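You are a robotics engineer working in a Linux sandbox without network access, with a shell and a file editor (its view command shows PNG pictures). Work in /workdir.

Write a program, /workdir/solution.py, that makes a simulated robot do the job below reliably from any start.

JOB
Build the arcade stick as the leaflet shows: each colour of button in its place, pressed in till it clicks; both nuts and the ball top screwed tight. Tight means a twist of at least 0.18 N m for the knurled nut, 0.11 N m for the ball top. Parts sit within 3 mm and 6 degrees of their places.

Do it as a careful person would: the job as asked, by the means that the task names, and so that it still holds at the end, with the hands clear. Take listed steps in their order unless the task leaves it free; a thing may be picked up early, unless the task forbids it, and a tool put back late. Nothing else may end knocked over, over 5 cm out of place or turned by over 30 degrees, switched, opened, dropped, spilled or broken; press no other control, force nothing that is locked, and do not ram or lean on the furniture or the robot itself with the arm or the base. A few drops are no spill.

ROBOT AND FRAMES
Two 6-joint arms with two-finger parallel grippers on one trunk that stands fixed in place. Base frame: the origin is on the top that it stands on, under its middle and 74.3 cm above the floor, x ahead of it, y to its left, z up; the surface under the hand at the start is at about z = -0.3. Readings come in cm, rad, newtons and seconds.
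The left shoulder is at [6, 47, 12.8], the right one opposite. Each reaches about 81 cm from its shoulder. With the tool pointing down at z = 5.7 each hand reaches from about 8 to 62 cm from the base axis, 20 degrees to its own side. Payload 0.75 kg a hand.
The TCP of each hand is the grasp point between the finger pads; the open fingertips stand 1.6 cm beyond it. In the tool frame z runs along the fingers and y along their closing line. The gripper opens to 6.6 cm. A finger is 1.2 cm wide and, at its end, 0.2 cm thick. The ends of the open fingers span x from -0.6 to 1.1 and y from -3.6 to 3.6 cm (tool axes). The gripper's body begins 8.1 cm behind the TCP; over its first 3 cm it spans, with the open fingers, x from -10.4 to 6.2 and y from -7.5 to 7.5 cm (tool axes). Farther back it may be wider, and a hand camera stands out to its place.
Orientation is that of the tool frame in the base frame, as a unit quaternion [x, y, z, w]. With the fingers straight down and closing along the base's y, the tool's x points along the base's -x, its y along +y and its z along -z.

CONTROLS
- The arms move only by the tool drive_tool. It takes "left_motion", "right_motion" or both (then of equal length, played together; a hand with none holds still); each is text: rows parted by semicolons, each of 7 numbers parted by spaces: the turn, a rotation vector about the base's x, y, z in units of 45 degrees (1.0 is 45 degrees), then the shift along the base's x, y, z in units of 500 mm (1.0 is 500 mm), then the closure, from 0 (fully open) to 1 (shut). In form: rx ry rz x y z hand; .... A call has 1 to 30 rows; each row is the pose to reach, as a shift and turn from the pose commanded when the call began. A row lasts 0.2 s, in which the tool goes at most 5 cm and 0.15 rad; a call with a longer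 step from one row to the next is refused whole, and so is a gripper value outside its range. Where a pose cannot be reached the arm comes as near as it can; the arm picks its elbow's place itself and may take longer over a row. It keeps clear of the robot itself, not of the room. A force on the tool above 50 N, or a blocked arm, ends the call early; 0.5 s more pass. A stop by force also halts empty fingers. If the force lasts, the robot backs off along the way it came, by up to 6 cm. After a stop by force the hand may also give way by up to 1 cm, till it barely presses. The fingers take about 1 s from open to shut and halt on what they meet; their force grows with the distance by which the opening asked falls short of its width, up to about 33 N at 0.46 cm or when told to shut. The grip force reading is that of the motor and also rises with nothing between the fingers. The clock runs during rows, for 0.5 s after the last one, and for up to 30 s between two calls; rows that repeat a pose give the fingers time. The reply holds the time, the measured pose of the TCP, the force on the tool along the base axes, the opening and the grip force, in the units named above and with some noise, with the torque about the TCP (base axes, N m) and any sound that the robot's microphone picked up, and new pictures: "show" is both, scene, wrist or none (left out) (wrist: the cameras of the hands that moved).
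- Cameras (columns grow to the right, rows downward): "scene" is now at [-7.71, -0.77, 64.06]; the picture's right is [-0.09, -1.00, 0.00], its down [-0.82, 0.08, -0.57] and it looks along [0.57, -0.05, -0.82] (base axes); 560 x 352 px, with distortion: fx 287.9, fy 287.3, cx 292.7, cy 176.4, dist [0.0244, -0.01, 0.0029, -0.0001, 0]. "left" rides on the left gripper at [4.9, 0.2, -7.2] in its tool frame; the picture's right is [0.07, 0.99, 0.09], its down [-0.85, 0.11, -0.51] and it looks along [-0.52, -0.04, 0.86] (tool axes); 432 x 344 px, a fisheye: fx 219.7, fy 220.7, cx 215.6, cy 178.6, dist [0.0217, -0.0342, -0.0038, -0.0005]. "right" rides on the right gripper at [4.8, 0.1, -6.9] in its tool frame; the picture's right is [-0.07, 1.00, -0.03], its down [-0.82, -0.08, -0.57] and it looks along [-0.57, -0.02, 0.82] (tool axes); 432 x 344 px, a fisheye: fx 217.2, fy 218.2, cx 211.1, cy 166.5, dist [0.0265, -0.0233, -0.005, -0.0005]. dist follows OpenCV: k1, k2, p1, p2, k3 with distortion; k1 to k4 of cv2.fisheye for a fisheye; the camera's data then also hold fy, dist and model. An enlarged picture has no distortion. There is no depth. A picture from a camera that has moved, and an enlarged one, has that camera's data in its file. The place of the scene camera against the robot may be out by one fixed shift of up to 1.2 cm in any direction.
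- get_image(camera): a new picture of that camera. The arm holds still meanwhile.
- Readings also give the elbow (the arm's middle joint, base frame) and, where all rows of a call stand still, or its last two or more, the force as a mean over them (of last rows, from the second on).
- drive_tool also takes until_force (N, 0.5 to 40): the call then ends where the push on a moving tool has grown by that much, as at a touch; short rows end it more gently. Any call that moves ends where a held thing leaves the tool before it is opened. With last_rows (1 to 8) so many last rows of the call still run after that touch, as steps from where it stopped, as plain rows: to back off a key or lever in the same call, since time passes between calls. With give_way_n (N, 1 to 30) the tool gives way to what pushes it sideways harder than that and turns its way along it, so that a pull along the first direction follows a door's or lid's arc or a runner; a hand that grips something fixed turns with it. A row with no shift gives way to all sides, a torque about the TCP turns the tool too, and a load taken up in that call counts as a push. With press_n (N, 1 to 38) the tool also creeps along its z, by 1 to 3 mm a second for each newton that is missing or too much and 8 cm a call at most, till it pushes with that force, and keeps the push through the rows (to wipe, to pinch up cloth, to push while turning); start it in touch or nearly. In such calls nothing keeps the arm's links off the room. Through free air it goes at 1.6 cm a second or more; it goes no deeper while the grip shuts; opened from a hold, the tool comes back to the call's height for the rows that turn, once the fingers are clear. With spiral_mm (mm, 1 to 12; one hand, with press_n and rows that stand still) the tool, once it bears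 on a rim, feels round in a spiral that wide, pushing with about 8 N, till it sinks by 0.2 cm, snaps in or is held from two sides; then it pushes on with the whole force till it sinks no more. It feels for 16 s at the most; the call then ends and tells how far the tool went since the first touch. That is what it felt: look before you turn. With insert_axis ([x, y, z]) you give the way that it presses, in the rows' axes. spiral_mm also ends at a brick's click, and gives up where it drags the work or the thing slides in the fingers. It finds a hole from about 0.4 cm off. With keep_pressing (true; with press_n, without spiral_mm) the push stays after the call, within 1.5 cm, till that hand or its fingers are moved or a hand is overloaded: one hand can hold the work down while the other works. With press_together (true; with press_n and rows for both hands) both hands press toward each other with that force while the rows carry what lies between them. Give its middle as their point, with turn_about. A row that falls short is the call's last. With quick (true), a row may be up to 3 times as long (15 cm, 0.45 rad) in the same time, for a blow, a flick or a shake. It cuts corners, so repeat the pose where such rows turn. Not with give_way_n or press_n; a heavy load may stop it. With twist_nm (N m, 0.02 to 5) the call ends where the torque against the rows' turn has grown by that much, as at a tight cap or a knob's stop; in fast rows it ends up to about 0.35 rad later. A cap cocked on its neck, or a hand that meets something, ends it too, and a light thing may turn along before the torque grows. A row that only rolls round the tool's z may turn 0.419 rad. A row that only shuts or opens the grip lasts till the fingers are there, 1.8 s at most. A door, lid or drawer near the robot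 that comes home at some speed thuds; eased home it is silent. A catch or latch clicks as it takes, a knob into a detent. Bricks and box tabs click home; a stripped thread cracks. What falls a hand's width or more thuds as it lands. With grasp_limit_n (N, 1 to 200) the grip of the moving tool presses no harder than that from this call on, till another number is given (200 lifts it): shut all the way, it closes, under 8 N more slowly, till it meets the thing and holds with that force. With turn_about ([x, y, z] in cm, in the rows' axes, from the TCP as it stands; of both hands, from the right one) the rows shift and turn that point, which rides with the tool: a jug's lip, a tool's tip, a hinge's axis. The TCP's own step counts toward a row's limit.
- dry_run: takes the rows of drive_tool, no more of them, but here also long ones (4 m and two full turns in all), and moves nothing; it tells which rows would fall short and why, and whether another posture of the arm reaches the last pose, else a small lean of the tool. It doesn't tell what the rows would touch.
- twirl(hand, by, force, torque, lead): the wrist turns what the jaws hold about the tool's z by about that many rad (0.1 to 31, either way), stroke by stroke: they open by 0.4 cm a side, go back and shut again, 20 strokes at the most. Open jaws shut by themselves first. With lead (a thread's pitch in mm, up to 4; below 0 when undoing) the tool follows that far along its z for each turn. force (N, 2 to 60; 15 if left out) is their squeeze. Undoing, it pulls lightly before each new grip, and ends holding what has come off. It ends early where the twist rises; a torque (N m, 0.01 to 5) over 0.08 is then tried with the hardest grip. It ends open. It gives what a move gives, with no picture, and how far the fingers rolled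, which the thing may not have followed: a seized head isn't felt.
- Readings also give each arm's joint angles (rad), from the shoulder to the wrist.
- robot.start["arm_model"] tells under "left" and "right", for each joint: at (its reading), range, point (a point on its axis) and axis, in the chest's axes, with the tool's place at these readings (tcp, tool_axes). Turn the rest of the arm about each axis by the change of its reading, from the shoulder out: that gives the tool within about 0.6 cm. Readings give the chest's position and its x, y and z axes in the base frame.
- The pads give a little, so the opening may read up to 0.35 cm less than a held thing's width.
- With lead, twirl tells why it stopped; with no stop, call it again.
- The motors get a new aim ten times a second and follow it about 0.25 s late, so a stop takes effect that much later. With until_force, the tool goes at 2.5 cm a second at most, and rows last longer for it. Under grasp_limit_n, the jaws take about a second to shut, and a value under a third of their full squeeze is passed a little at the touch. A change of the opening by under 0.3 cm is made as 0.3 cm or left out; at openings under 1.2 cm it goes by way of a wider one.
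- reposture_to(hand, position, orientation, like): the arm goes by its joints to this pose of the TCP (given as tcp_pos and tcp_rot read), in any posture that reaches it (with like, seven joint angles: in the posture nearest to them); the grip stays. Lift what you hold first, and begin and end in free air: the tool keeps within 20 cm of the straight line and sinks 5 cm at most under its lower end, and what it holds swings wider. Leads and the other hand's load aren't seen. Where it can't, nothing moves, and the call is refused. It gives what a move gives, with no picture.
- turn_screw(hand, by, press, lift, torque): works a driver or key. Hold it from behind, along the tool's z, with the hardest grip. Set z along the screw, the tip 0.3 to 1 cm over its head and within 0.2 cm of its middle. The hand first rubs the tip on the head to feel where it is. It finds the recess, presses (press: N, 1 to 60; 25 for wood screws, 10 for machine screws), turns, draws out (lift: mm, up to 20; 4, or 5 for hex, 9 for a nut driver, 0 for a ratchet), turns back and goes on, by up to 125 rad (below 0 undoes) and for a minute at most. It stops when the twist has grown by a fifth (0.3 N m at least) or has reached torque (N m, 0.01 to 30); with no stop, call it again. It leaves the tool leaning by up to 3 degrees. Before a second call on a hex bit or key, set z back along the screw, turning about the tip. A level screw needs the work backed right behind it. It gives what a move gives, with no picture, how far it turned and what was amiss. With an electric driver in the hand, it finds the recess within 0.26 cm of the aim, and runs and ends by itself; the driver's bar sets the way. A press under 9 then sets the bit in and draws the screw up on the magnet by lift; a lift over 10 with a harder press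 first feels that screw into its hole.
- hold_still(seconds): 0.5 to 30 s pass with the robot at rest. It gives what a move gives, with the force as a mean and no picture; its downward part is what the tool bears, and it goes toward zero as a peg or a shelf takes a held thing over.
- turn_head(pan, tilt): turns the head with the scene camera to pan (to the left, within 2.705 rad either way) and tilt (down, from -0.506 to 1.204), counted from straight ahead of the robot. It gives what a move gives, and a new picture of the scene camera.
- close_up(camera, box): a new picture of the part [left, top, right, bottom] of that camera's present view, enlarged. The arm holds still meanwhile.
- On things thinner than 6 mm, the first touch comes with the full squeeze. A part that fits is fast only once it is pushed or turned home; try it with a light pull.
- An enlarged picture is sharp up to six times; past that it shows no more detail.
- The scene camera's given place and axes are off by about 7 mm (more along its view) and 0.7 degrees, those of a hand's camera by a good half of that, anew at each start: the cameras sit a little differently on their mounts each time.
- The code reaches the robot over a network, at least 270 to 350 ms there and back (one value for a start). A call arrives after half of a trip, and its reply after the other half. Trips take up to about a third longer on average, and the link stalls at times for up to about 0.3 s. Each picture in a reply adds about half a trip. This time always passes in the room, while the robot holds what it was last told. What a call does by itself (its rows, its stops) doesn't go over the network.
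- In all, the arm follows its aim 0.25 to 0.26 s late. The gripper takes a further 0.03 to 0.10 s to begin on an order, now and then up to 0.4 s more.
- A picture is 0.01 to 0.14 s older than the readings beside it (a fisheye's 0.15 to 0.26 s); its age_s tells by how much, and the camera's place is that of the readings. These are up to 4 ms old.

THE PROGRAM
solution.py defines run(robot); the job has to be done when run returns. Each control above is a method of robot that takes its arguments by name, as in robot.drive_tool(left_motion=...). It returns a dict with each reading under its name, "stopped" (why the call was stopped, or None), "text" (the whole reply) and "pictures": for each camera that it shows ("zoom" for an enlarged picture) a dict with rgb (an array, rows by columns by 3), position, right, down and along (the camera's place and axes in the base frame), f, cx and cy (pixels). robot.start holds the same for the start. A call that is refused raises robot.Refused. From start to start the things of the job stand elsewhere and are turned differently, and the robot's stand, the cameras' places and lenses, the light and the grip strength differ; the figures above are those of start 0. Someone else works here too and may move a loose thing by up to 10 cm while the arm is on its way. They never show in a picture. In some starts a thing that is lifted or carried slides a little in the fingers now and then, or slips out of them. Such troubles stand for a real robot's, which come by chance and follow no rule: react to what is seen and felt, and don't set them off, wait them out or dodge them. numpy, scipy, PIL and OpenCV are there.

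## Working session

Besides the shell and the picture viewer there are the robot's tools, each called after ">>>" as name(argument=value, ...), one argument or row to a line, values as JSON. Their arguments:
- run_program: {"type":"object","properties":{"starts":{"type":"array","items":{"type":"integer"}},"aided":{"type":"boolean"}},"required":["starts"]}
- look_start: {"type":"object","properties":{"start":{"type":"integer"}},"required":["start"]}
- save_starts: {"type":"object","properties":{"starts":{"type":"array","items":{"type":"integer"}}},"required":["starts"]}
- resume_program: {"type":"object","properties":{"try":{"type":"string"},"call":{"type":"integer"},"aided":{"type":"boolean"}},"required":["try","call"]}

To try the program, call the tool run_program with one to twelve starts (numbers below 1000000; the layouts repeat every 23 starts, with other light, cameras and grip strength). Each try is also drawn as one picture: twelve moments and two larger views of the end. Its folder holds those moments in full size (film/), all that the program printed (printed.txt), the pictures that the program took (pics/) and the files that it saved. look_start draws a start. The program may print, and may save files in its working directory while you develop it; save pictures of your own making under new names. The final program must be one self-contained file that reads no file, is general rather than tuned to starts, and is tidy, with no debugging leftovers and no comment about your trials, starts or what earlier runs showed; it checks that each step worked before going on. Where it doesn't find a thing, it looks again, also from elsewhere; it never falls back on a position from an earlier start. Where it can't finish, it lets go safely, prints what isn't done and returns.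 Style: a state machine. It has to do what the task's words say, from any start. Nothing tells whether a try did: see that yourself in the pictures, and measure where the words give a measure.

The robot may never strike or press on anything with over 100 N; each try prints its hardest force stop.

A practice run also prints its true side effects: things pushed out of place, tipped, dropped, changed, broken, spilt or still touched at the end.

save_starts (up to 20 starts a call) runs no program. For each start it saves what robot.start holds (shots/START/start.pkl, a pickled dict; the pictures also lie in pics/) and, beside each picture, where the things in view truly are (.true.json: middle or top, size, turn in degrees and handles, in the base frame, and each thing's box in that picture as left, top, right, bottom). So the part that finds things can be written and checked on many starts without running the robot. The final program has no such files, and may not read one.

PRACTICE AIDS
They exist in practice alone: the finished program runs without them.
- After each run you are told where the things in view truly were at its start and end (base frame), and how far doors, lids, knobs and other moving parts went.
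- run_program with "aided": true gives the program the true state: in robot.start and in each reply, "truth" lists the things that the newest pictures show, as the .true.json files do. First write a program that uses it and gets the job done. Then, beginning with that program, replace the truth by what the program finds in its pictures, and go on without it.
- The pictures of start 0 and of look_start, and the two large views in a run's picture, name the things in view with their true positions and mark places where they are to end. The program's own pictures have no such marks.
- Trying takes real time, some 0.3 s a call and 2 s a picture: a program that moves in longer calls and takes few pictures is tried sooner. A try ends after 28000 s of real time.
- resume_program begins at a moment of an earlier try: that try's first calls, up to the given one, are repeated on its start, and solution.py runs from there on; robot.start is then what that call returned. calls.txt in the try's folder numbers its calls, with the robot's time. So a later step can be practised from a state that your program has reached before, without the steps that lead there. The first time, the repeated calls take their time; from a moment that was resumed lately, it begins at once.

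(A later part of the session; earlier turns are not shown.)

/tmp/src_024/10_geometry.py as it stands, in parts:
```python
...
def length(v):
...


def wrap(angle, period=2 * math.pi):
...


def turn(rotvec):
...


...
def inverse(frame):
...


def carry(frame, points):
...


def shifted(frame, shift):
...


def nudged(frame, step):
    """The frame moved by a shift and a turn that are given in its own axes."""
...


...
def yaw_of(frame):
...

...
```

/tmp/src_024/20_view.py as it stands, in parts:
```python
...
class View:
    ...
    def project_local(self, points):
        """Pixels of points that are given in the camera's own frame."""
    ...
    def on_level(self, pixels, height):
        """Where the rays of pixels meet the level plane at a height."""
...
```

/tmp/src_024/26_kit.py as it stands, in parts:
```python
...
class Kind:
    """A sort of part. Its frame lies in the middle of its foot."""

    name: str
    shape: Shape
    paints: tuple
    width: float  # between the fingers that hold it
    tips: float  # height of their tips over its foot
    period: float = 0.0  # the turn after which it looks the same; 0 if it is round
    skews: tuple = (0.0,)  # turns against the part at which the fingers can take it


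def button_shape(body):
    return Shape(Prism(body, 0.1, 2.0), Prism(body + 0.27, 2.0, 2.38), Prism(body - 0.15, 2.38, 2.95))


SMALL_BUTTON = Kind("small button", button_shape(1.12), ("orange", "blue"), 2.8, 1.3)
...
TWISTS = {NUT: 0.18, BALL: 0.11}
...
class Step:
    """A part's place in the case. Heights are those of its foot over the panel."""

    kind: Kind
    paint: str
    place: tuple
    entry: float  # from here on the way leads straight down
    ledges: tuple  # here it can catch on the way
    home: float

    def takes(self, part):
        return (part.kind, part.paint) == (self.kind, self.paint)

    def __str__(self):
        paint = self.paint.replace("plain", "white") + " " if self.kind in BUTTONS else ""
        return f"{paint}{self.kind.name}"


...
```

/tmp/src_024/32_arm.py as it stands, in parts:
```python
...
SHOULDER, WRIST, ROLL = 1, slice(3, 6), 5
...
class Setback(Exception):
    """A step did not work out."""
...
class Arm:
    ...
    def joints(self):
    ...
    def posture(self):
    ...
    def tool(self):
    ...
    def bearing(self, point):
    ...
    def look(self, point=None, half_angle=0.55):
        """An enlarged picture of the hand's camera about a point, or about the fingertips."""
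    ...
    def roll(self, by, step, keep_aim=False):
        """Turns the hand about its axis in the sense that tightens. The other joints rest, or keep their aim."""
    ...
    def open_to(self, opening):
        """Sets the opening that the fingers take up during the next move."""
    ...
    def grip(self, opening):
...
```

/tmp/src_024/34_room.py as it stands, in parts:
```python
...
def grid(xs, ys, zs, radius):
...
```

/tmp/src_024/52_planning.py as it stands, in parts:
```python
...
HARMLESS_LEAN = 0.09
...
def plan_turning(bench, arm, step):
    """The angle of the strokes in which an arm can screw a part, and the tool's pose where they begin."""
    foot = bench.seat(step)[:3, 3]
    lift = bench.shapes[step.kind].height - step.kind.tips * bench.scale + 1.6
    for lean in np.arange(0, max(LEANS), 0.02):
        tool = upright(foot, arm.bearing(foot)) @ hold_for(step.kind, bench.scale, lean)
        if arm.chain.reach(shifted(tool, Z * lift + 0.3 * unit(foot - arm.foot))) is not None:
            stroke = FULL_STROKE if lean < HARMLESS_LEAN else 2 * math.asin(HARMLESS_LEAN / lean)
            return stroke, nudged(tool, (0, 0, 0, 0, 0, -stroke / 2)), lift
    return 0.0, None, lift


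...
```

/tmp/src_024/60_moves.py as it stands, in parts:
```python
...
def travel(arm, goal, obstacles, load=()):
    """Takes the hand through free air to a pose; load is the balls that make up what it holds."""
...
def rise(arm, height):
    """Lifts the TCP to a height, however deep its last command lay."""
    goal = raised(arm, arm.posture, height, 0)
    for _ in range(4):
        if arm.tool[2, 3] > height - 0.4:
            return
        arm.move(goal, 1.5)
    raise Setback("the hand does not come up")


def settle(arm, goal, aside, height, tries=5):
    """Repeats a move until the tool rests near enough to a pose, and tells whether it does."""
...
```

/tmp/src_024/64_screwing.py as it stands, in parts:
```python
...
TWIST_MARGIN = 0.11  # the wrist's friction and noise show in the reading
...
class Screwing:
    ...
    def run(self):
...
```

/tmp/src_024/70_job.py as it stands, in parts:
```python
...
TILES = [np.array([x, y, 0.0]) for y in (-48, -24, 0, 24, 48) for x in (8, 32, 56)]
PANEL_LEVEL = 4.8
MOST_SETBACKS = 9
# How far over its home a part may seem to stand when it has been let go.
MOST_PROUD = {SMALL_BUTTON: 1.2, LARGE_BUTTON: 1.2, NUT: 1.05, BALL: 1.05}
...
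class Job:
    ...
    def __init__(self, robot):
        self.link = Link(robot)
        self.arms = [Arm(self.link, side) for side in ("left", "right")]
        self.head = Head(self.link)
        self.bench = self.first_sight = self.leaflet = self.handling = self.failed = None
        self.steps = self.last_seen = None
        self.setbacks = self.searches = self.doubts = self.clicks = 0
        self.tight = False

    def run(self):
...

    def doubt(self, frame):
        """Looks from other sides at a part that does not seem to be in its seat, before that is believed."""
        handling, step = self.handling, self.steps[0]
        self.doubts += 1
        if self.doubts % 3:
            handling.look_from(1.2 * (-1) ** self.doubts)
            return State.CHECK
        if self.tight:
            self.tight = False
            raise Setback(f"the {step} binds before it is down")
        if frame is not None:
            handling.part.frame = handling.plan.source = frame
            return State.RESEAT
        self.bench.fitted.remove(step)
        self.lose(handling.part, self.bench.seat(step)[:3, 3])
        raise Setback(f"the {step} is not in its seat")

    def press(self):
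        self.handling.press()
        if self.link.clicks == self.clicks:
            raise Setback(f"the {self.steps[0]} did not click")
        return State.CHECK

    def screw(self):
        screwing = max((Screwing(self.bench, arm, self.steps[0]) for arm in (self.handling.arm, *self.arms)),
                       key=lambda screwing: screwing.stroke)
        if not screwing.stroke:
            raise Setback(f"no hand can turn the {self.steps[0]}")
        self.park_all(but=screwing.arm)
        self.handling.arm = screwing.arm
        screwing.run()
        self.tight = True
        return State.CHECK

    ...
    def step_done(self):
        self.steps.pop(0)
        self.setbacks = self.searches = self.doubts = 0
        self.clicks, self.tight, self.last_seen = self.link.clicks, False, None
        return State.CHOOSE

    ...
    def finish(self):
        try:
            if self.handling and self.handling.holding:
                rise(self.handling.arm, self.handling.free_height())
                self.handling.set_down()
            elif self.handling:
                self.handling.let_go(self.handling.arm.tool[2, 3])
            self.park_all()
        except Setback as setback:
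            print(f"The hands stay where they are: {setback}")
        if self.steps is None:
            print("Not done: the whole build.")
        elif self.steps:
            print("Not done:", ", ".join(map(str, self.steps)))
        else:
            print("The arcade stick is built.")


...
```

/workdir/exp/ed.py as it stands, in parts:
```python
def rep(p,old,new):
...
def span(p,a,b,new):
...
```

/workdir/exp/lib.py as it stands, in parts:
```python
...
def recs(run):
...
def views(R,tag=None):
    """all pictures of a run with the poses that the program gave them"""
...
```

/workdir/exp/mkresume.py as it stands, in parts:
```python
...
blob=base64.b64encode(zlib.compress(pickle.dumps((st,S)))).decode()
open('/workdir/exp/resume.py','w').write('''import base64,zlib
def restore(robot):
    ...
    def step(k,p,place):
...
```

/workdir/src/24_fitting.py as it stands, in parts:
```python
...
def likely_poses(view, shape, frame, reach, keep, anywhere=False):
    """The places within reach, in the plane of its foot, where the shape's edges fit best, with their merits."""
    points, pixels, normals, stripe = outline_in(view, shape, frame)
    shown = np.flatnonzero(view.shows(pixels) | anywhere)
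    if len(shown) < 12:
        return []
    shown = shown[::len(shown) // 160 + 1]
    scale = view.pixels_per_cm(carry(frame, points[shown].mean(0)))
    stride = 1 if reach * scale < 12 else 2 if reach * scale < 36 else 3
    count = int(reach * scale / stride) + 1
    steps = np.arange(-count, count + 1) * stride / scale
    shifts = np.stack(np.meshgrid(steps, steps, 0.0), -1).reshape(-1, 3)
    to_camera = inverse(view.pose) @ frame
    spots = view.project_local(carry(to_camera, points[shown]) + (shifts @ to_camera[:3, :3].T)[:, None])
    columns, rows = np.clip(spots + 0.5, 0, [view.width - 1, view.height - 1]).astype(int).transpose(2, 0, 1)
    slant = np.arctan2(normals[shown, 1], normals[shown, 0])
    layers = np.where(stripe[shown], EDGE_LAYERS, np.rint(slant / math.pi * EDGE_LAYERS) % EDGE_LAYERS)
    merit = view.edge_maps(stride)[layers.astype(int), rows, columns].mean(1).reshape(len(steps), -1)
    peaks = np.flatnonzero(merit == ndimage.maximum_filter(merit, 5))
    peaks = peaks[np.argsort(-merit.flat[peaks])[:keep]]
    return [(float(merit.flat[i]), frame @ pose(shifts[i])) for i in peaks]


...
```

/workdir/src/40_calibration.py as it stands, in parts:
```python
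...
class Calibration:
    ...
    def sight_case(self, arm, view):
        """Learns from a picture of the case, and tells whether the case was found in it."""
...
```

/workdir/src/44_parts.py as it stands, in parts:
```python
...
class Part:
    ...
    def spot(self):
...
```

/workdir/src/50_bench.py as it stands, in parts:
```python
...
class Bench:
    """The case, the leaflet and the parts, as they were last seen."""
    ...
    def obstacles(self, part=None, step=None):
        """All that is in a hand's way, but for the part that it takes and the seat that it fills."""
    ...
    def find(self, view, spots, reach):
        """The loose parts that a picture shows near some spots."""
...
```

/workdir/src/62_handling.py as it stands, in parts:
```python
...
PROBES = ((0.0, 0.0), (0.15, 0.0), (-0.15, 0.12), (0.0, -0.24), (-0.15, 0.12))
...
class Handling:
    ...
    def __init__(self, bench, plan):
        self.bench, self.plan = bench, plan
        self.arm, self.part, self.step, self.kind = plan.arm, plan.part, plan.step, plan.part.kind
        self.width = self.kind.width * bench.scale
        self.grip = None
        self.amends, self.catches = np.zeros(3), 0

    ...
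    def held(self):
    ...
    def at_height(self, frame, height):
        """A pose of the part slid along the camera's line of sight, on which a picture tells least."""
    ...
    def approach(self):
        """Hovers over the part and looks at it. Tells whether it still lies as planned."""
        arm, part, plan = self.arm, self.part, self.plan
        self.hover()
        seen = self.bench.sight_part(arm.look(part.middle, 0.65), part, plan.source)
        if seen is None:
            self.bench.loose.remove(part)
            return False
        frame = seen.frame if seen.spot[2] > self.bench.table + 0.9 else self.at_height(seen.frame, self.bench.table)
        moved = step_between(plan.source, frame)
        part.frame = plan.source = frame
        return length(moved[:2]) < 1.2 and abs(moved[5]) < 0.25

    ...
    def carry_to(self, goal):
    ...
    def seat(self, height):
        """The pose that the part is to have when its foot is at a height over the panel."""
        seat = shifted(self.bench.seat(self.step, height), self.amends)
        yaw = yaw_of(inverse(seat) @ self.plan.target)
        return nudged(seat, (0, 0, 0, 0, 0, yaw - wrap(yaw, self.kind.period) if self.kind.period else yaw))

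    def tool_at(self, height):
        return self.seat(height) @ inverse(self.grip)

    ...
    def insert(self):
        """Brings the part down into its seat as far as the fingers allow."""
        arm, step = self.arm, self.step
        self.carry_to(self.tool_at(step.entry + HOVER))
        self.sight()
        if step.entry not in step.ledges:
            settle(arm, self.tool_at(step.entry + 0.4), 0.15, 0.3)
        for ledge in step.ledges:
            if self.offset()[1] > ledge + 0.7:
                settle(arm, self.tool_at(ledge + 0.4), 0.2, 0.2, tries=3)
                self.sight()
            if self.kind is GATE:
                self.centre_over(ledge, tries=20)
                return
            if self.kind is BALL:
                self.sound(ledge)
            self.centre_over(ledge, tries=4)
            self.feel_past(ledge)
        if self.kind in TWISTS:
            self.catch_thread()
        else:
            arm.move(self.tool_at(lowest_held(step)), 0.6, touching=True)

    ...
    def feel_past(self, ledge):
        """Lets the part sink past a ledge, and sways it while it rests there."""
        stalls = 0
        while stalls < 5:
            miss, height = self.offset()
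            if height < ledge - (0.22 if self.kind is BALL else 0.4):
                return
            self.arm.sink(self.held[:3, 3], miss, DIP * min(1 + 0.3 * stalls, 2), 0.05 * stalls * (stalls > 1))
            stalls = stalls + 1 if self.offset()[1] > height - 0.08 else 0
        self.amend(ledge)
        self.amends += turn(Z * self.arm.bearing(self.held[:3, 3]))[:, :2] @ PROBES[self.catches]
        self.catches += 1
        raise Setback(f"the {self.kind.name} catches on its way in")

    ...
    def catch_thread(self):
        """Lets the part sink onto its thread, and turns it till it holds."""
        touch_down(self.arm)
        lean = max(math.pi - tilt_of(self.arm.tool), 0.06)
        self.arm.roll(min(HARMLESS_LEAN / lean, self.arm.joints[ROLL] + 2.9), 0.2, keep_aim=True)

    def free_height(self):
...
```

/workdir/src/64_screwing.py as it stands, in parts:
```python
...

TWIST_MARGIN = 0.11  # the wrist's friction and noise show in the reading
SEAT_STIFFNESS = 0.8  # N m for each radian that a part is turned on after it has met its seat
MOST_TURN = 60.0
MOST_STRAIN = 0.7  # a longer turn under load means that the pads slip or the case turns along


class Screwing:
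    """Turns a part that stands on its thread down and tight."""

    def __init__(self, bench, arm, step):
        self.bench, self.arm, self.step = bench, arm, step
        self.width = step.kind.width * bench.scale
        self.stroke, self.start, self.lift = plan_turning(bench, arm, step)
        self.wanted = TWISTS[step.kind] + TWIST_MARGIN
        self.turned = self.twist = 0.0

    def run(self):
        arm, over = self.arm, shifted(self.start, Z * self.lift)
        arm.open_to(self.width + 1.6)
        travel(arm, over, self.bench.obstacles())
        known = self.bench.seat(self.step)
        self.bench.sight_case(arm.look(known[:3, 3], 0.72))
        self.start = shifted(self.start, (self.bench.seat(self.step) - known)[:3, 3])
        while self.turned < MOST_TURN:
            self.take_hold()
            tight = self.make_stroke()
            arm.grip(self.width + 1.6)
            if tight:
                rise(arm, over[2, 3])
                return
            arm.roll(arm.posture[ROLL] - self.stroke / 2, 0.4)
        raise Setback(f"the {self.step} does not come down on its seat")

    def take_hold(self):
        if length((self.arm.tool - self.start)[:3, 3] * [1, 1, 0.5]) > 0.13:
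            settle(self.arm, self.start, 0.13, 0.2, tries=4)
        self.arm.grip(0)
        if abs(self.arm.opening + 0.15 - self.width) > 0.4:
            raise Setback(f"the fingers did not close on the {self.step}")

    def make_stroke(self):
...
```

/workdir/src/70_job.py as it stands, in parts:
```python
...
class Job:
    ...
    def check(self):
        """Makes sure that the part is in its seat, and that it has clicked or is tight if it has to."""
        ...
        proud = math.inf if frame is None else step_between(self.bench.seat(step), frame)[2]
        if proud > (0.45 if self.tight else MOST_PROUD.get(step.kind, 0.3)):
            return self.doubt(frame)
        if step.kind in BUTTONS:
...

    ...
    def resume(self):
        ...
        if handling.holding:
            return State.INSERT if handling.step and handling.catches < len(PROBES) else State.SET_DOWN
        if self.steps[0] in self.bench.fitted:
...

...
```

```bash
cd /workdir/exp; J=/tmp/bash_jobs.1000/87697b484011; tail -n +6 $J/stdout; kill -- -$(cat $J/pid) 2>/dev/null; cat > /tmp/t.py <<'E'
import sys; sys.path.insert(0,'/workdir/exp')
from lib import *
import time,cProfile,pstats
R=recs('024_start7'); cal=[r for r in R if r['kind']=='cal'][0]
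class A: pass
arms=[A(),A()]; arms[0].foot=np.array([6,47,0.]); arms[1].foot=np.array([6,-47,0.])
b=Bench(arms,cal['case'],cal['scale'])
C=[r for r in R if r['tag']=='survey' and r['kind']=='call']
print([(r['n'],int(r['st']['time_s']),r['args']['box'][2]-r['args']['box'][0]) for r in C if 'box' in r['args']])
n=[r['n'] for r in C if 'box' in r['args'] and r['args']['box'][2]-r['args']['box'][0]>95][4]
v=views([q for q in R if q['n']==n])[0]
tile=min(TILES,key=lambda t:length(t[:2]-v.on_level(np.array([v.width,v.height])/2,0)[:2]))
cProfile.run('p=b.find(v,tile+grid((-8,0,8),(-8,0,8),(0,),0)[:,:3],4.5)','/tmp/prof'); print(tile,len(p))
pstats.Stats('/tmp/prof').sort_stats('cumtime').print_stats(9)
E
timeout 200 python3 /tmp/t.py 2>&1 | grep -v '^$' | cut -c1-900
```

```text
[(34, 81, 211), (35, 81, 80), (36, 81, 173), (37, 81, 80), (38, 81, 80), (39, 81, 145), (40, 81, 80), (42, 100, 261), (43, 100, 85), (44, 100, 82), (45, 100, 82), (46, 100, 85), (47, 100, 80), (48, 100, 163), (49, 100, 207), (51, 117, 134), (53, 122, 233), (54, 122, 80), (55, 122, 80), (56, 122, 80), (57, 122, 181), (58, 122, 144), (59, 122, 80), (60, 122, 227), (61, 122, 101), (62, 122, 80), (63, 122, 177), (64, 122, 80), (65, 122, 124), (66, 122, 80), (67, 122, 83), (68, 122, 80), (69, 122, 80), (71, 158, 136), (72, 158, 114), (74, 165, 208), (75, 165, 110), (76, 165, 179), (77, 165, 171), (78, 165, 80), (79, 165, 143), (80, 165, 98), (81, 165, 80)]
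[  8. -24.   0.] 5
Tue Jan  5 04:29:08 2027    /tmp/prof
         1182842 function calls (1181349 primitive calls) in 10.096 seconds
   Ordered by: cumulative time
   List reduced from 296 to 9 due to restriction <9>
   ncalls  tottime  percall  cumtime  percall filename:lineno(function)
        1    0.000    0.000   10.096   10.096 {built-in method builtins.exec}
        1    0.000    0.000   10.096   10.096 <string>:1(<module>)
        1    0.001    0.001   10.096   10.096 /workdir/src/50_bench.py:40(find)
        1    0.063    0.063   10.091   10.091 /workdir/src/44_parts.py:74(find_parts)
      699    3.079    0.004    8.895    0.013 /workdir/src/24_fitting.py:78(likely_poses)
     4741    3.357    0.001    3.357    0.001 /workdir/src/20_view.py:38(project_local)
     1059    0.025    0.000    1.463    0.001 /workdir/src/24_fitting.py:19(outline_in)
     1059    0.045    0.000    1.341    0.001 /workdir/src/22_shapes.py:130(edges)
       60    0.001    0.000    1.019    0.017 /workdir/src/44_parts.py:65(judge)
```

```bash
cd /workdir/exp && cat > _e.py <<'E'
from ed import *
span('src/24_fitting.py','    spots = view.project_local(carry(to_camera, points[shown])','    slant = np','''    x, y, depth = (carry(to_camera, points[shown]).T[:, None].astype(np.float32, order="C")
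                   + (to_camera[:3, :3] @ shifts.T)[..., None].astype(np.float32))
    gain = np.float32(view.focal[0]) / np.maximum(depth, 0.05)
    columns = np.clip(x * gain + float(view.centre[0] + 0.5), 0, view.width - 1).astype(int)
    rows = np.clip(y * gain + float(view.centre[1] + 0.5), 0, view.height - 1).astype(int)
''')
rep('src/24_fitting.py','''"""The places within reach, in the plane of its foot, where the shape's edges fit best, with their merits."""''','''"""Where, slid on its foot by up to a reach, the shape best fits an enlarged picture: merits and poses."""''')

span('src/64_screwing.py','TWIST_MARGIN =',None,'''TWIST_MARGIN = 0.11  # the wrist's friction and noise show in the reading
SEAT_STIFFNESS = 0.8  # N m for each radian that a part is turned on after it has met its seat
SURE_TURN, MOST_TURN = 24.0, 60.0  # a part that has run its thread down has been turned by something between these
MOST_STRAIN = 0.5  # a longer turn under load means that the pads slip


class Screwing:
    """Turns a part that stands on its thread down and tight."""

    def __init__(self, bench, arm, step):
        self.bench, self.arm, self.step = bench, arm, step
        self.width = step.kind.width * bench.scale
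        self.stroke, self.start, self.lift = plan_turning(bench, arm, step)
        self.wanted = TWISTS[step.kind] + TWIST_MARGIN

    def run(self):
        """Makes strokes till the part resists, and at once resists a new grip too."""
        arm, over = self.arm, shifted(self.start, Z * self.lift)
        arm.open_to(self.width + 1.6)
        travel(arm, over, self.bench.obstacles())
        known = self.bench.seat(self.step)
        self.bench.sight_case(arm.look(known[:3, 3], 0.72))
        self.start = shifted(self.start, (self.bench.seat(self.step) - known)[:3, 3])
        resists = False
        while self.step.turned < MOST_TURN:
            self.take_hold()
            before = self.step.turned
            resists = self.make_stroke(gently=resists)
            arm.grip(self.width + 1.6)
            if resists and self.step.turned - before < 2 * MOST_STRAIN:
                rise(arm, over[2, 3])
                return
            arm.roll(arm.posture[ROLL] - self.stroke / 2, 0.4)
        raise Setback(f"the {self.step} does not come down on its seat")

    def take_hold(self):
        """Grips the part high enough that the fingertips do not rub on what lies under it."""
        arm = self.arm
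        for higher in (0.0, 0.0, 0.1, 0.2):
            goal = shifted(self.start, Z * higher)
            if length((arm.tool - goal)[:3, 3] * [1, 1, 0.7]) > 0.13:
                settle(arm, goal, 0.13, 0.18, tries=4)
            arm.grip(0)
            if abs(arm.opening + 0.15 - self.width) < 0.4 and arm.tool[2, 3] > self.start[2, 3] - 0.22:
                return
            arm.grip(self.width + 1.6)
        raise Setback(f"the fingers get no hold on the {self.step}")

    def make_stroke(self, gently):
        """Turns in steps that cannot overshoot the wanted twist by much, and tells whether the part resists."""
        done = strain = twist = 0.0
        while done < self.stroke or twist >= self.wanted:
            longest = 0.05 if gently and done < 0.2 else min(self.stroke - done, 0.41)
            angle = max(min((self.wanted + 0.08 - twist) / SEAT_STIFFNESS, longest), 0.04)
            self.arm.roll(angle, 0.21, keep_aim=done > 0)
            done += angle
            self.step.turned += angle
            before, twist = twist, self.arm.twist
            strain = strain + angle if min(before, twist) > self.wanted - 0.08 else 0.0
            if min(before, twist) >= self.wanted or strain > MOST_STRAIN:
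                return True
        return False
''')
rep('src/26_kit.py','''    home: float

''','''    home: float
    turned: float = 0.0  # how far the part has been screwed on

''')
rep('src/52_planning.py','''    foot = bench.seat(step)[:3, 3]
    lift = bench.shapes[step.kind].height - step.kind.tips * bench.scale + 1.6''','''    foot = bench.seat(step, step.home + 0.1)[:3, 3]
    lift = bench.shapes[step.kind].height - step.kind.tips * bench.scale + 1.5''')
rep('src/62_handling.py','''        self.arm.roll(min(HARMLESS_LEAN / lean, self.arm.joints[ROLL] + 2.9), 0.2, keep_aim=True)
''','''        angle = min(HARMLESS_LEAN / lean, self.arm.joints[ROLL] + 2.9)
        for _ in range(3):
            if abs(self.arm.twist) < 0.2:
                self.arm.roll(angle / 3, 0.2, keep_aim=True)
''')
rep('src/62_handling.py','''        self.amends += turn(Z * self.arm.bearing(self.held[:3, 3]))[:, :2] @ PROBES[self.catches]
        self.catches += 1
''','''        self.amends += turn(Z * self.arm.bearing(self.held[:3, 3]))[:, :2] @ PROBES[(self.tries - 1) % len(PROBES)]
''')
rep('src/62_handling.py','self.amends, self.catches = np.zeros(3), 0','self.amends, self.tries = np.zeros(3), 0')
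rep('src/62_handling.py','''        arm, step = self.arm, self.step
        self.carry_to(''','''        arm, step = self.arm, self.step
        self.tries += 1
        self.carry_to(''')
rep('src/70_job.py','handling.catches < len(PROBES)','handling.tries < len(PROBES)')
rep('src/70_job.py','''        if proud > (0.45 if self.tight else MOST_PROUD.get(step.kind, 0.3)):
''','''        bound_early = self.tight and step.turned < SURE_TURN
        if proud > (0.25 if bound_early else MOST_PROUD.get(step.kind, 0.3)):
''')
E
python3 _e.py; timeout 100 python3 /tmp/t.py 2>&1 | sed -n '2,12p' | grep -v '^$' | cut -c1-120; timeout 400 python3 -u g34.py tiles 024_start4 019_start8
```

```text
[  8. -24.   0.] 5
Tue Jan  5 04:29:56 2027    /tmp/prof
         1187735 function calls (1186242 primitive calls) in 3.920 seconds
   Ordered by: cumulative time
   List reduced from 296 to 9 due to restriction <9>
   ncalls  tottime  percall  cumtime  percall filename:lineno(function)
        1    0.000    0.000    3.920    3.920 {built-in method builtins.exec}
        1    0.000    0.000    3.919    3.919 <string>:1(<module>)
024_start4 77s 24 40 18 missing [] mean 0.66
019_start8 88s 32 37 26 missing ['mounting plate', 'mounting plate'] mean 0.67
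```

```bash
cd /workdir/exp && cat > _e.py <<'E'
from ed import *
rep('src/60_moves.py','''    for _ in range(4):
        if arm.tool[2, 3] > height - 0.4:''','''    for _ in range(7):
        if arm.tool[2, 3] > height - 0.4:''')
rep('src/70_job.py','''        bound_early = self.tight and step.turned < SURE_TURN
        if proud > (0.25 if bound_early else MOST_PROUD.get(step.kind, 0.3)):
            return self.doubt(frame)
''','''        if proud > self.most_proud():
            return self.doubt(frame)
''')
rep('src/70_job.py','''    def doubt(self, frame):''','''    def most_proud(self):
        """How far over its home the part may seem to stand."""
        if self.tight and self.steps[0].turned < SURE_TURN:
            return 0.25
        return 0.6 if self.presses > 1 else MOST_PROUD.get(self.steps[0].kind, 0.3)

    def doubt(self, frame):''')
span('src/70_job.py','    def press(self):','    def screw','''    def press(self):
        self.presses += 1
        self.handling.press()
        if self.link.clicks > self.clicks:
            return self.step_done()
        if self.presses < MOST_PRESSES:
            raise Setback(f"the {self.steps[0]} did not click")
        self.undone.append(f"{self.steps[0]} (in its place, but it did not click)")
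        return self.step_done()

''')
rep('src/70_job.py','MOST_SETBACKS = 9\n','MOST_SETBACKS, MOST_PRESSES = 9, 5\n')
rep('src/70_job.py','''        self.setbacks = self.searches = self.doubts = self.clicks = 0
        self.tight = False
''','''        self.setbacks = self.searches = self.doubts = self.presses = self.clicks = 0
        self.tight, self.undone = False, []
''')
rep('src/70_job.py','self.setbacks = self.searches = self.doubts = 0\n','self.setbacks = self.searches = self.doubts = self.presses = 0\n')
rep('src/70_job.py','''        elif self.steps:
            print("Not done:", ", ".join(map(str, self.steps)))''','''        elif self.undone or self.steps:
            print("Not done:", ", ".join(map(str, self.undone + self.steps)))''')
E
python3 _e.py; cd ..; ./build.sh exp/dev.py exp/trace.py; timeout 560 python3 exp/mock.py 2 2>&1 | tail -8; grep -c . /tmp/mock/2/log.txt; grep -A8 CRASH /tmp/mock/2/log.txt; cat exp/S.py
```

```text
GRASP: the blue small button is not where it was
GRASP: the red large button is not where it was
GRASP: the red large button is not where it was
CHECK: the case is not where it was
The arcade stick is built.
MOCK 2 calls 708 time 1508 seated 18 clicked 10
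540
"""S.py runprefix: one-line-per-problem summary"""
import sys,glob,re
for d in sorted(glob.glob('/workdir/runs/%s_*'%sys.argv[1]),key=lambda d:int(d.split('start')[1])):
    L=open(d+'/log.txt').read().split('\n'); out=[]; step=''; chk=[]
    for l in L:
        m=re.match(r' *(\d+) +([\d.]+) +(.*)',l)
        if not m: continue
        n,t,x=m.groups()
        if x.startswith('STEP'):
            step=re.sub(r' cost.*lean','',x[5:]).replace(' button','').replace('  ',' '); chk.append('-')
            if 'RELAY' in x: out.append(n+' RELAY')
        elif x.startswith('CHECK'): v=x.split()[1]; chk[-1]='N' if v=='None' else '%.0f'%(float(v)*10+.001)
        elif x.startswith(('SETBACK','CRASH')): out.append('%s [%s] %s'%(n,step,x[8:90]))
        elif x.startswith('>>') and not re.search(r"torque grew|dry_run|\['heard: (snap|click)[^']*'\]|close_up|turn_head",x): out.append(n+' '+x[14:110])
    print(d.split('/')[-1],'calls',n,'t',t,'chk',' '.join(chk).replace('-0','0'))
    for o in out[:int(sys.argv[2]) if len(sys.argv)>2 else 6]: print('    ',o)
```

```bash
cd /workdir; grep -B2 "SETBACK grasp" /tmp/mock/2/log.txt | cut -c1-110; grep "survey" /tmp/mock/2/log.txt | cut -c1-700; grep -c PICK= solution.py
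```

```text
 102  166.4 STEP blue small button right cost 0.0 lean -0.00  r 27 55
 104  172.1   hover 0.75 [-0.8 -0.8 -0.5 -0.1 -0.0 -73.8]
 104  172.1 SETBACK grasp the blue small button is not where it was
--
 180  331.0 STEP red large button right cost 0.0 lean -0.00  r 35 56
 183  343.6   hover 0.71 [-0.3 -1.1 -0.7 -0.0 -0.0 -42.5]
 183  343.6 SETBACK grasp the red large button is not where it was
--
 234  444.5 STEP red large button left cost 0.0 lean -0.00  r 39 48
 237  457.9   hover 0.73 [-0.2 0.6 0.0 0.1 0.0 69.3]
 237  457.9 SETBACK grasp the red large button is not where it was
  77  114.6 survey 18 ball-red 100 (20,25); knur-pla 100 (51,57); moun-pla 99 (48,37); squa-yel 99 (26,43); knur-pla 97 (34,39); dust-red 97 (44,29); shaf-bla 96 (57,43); joys-pla 96 (23,35); larg-yel 86 (58,-26); larg-gre 83 (39,-24); larg-pla 81 (33,-34); larg-pla 81 (33,-16); larg-gre 80 (19,-32); larg-red 80 (31,-23); smal-ora 78 (19,-19); larg-yel 77 (13,2); larg-red 76 (19,10); smal-blu 75 (13,-21)
0
```

```bash
cd /workdir/exp && cat > _e.py <<'E'
from ed import *
rep('src/26_kit.py','''at which the fingers can take it
''','''at which the fingers can take it

    def facing_like(self, frame, model):
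        """Of the poses in which a part looks as in this one, the one that is turned most like the model."""
        yaw = yaw_of(inverse(frame) @ model)
        return nudged(frame, (0, 0, 0, 0, 0, yaw - wrap(yaw, self.period) if self.period else yaw))
''')
span('src/62_handling.py','        seat = shifted(self.bench.seat(self.step, height), self.amends)','    def tool_at','''        return self.kind.facing_like(shifted(self.bench.seat(self.step, height), self.amends), self.plan.target)

''')
rep('src/62_handling.py','''        frame = seen.frame if seen.spot[2] > self.bench.table + 0.9 else self.at_height(seen.frame, self.bench.table)
''','''        frame = self.kind.facing_like(seen.frame, plan.source)
        if frame[2, 3] < self.bench.table + 0.9:
            frame = self.at_height(frame, self.bench.table)
''')
E
python3 _e.py; cd ..; ./build.sh exp/dev.py exp/trace.py; timeout 560 python3 exp/mock.py 2 2>&1 | tail -4;  grep -A8 CRASH /tmp/mock/2/log.txt
```

```text
INSERT: the case is not where it was
CHECK: the case is not where it was
The arcade stick is built.
MOCK 2 calls 709 time 1514 seated 18 clicked 10
```

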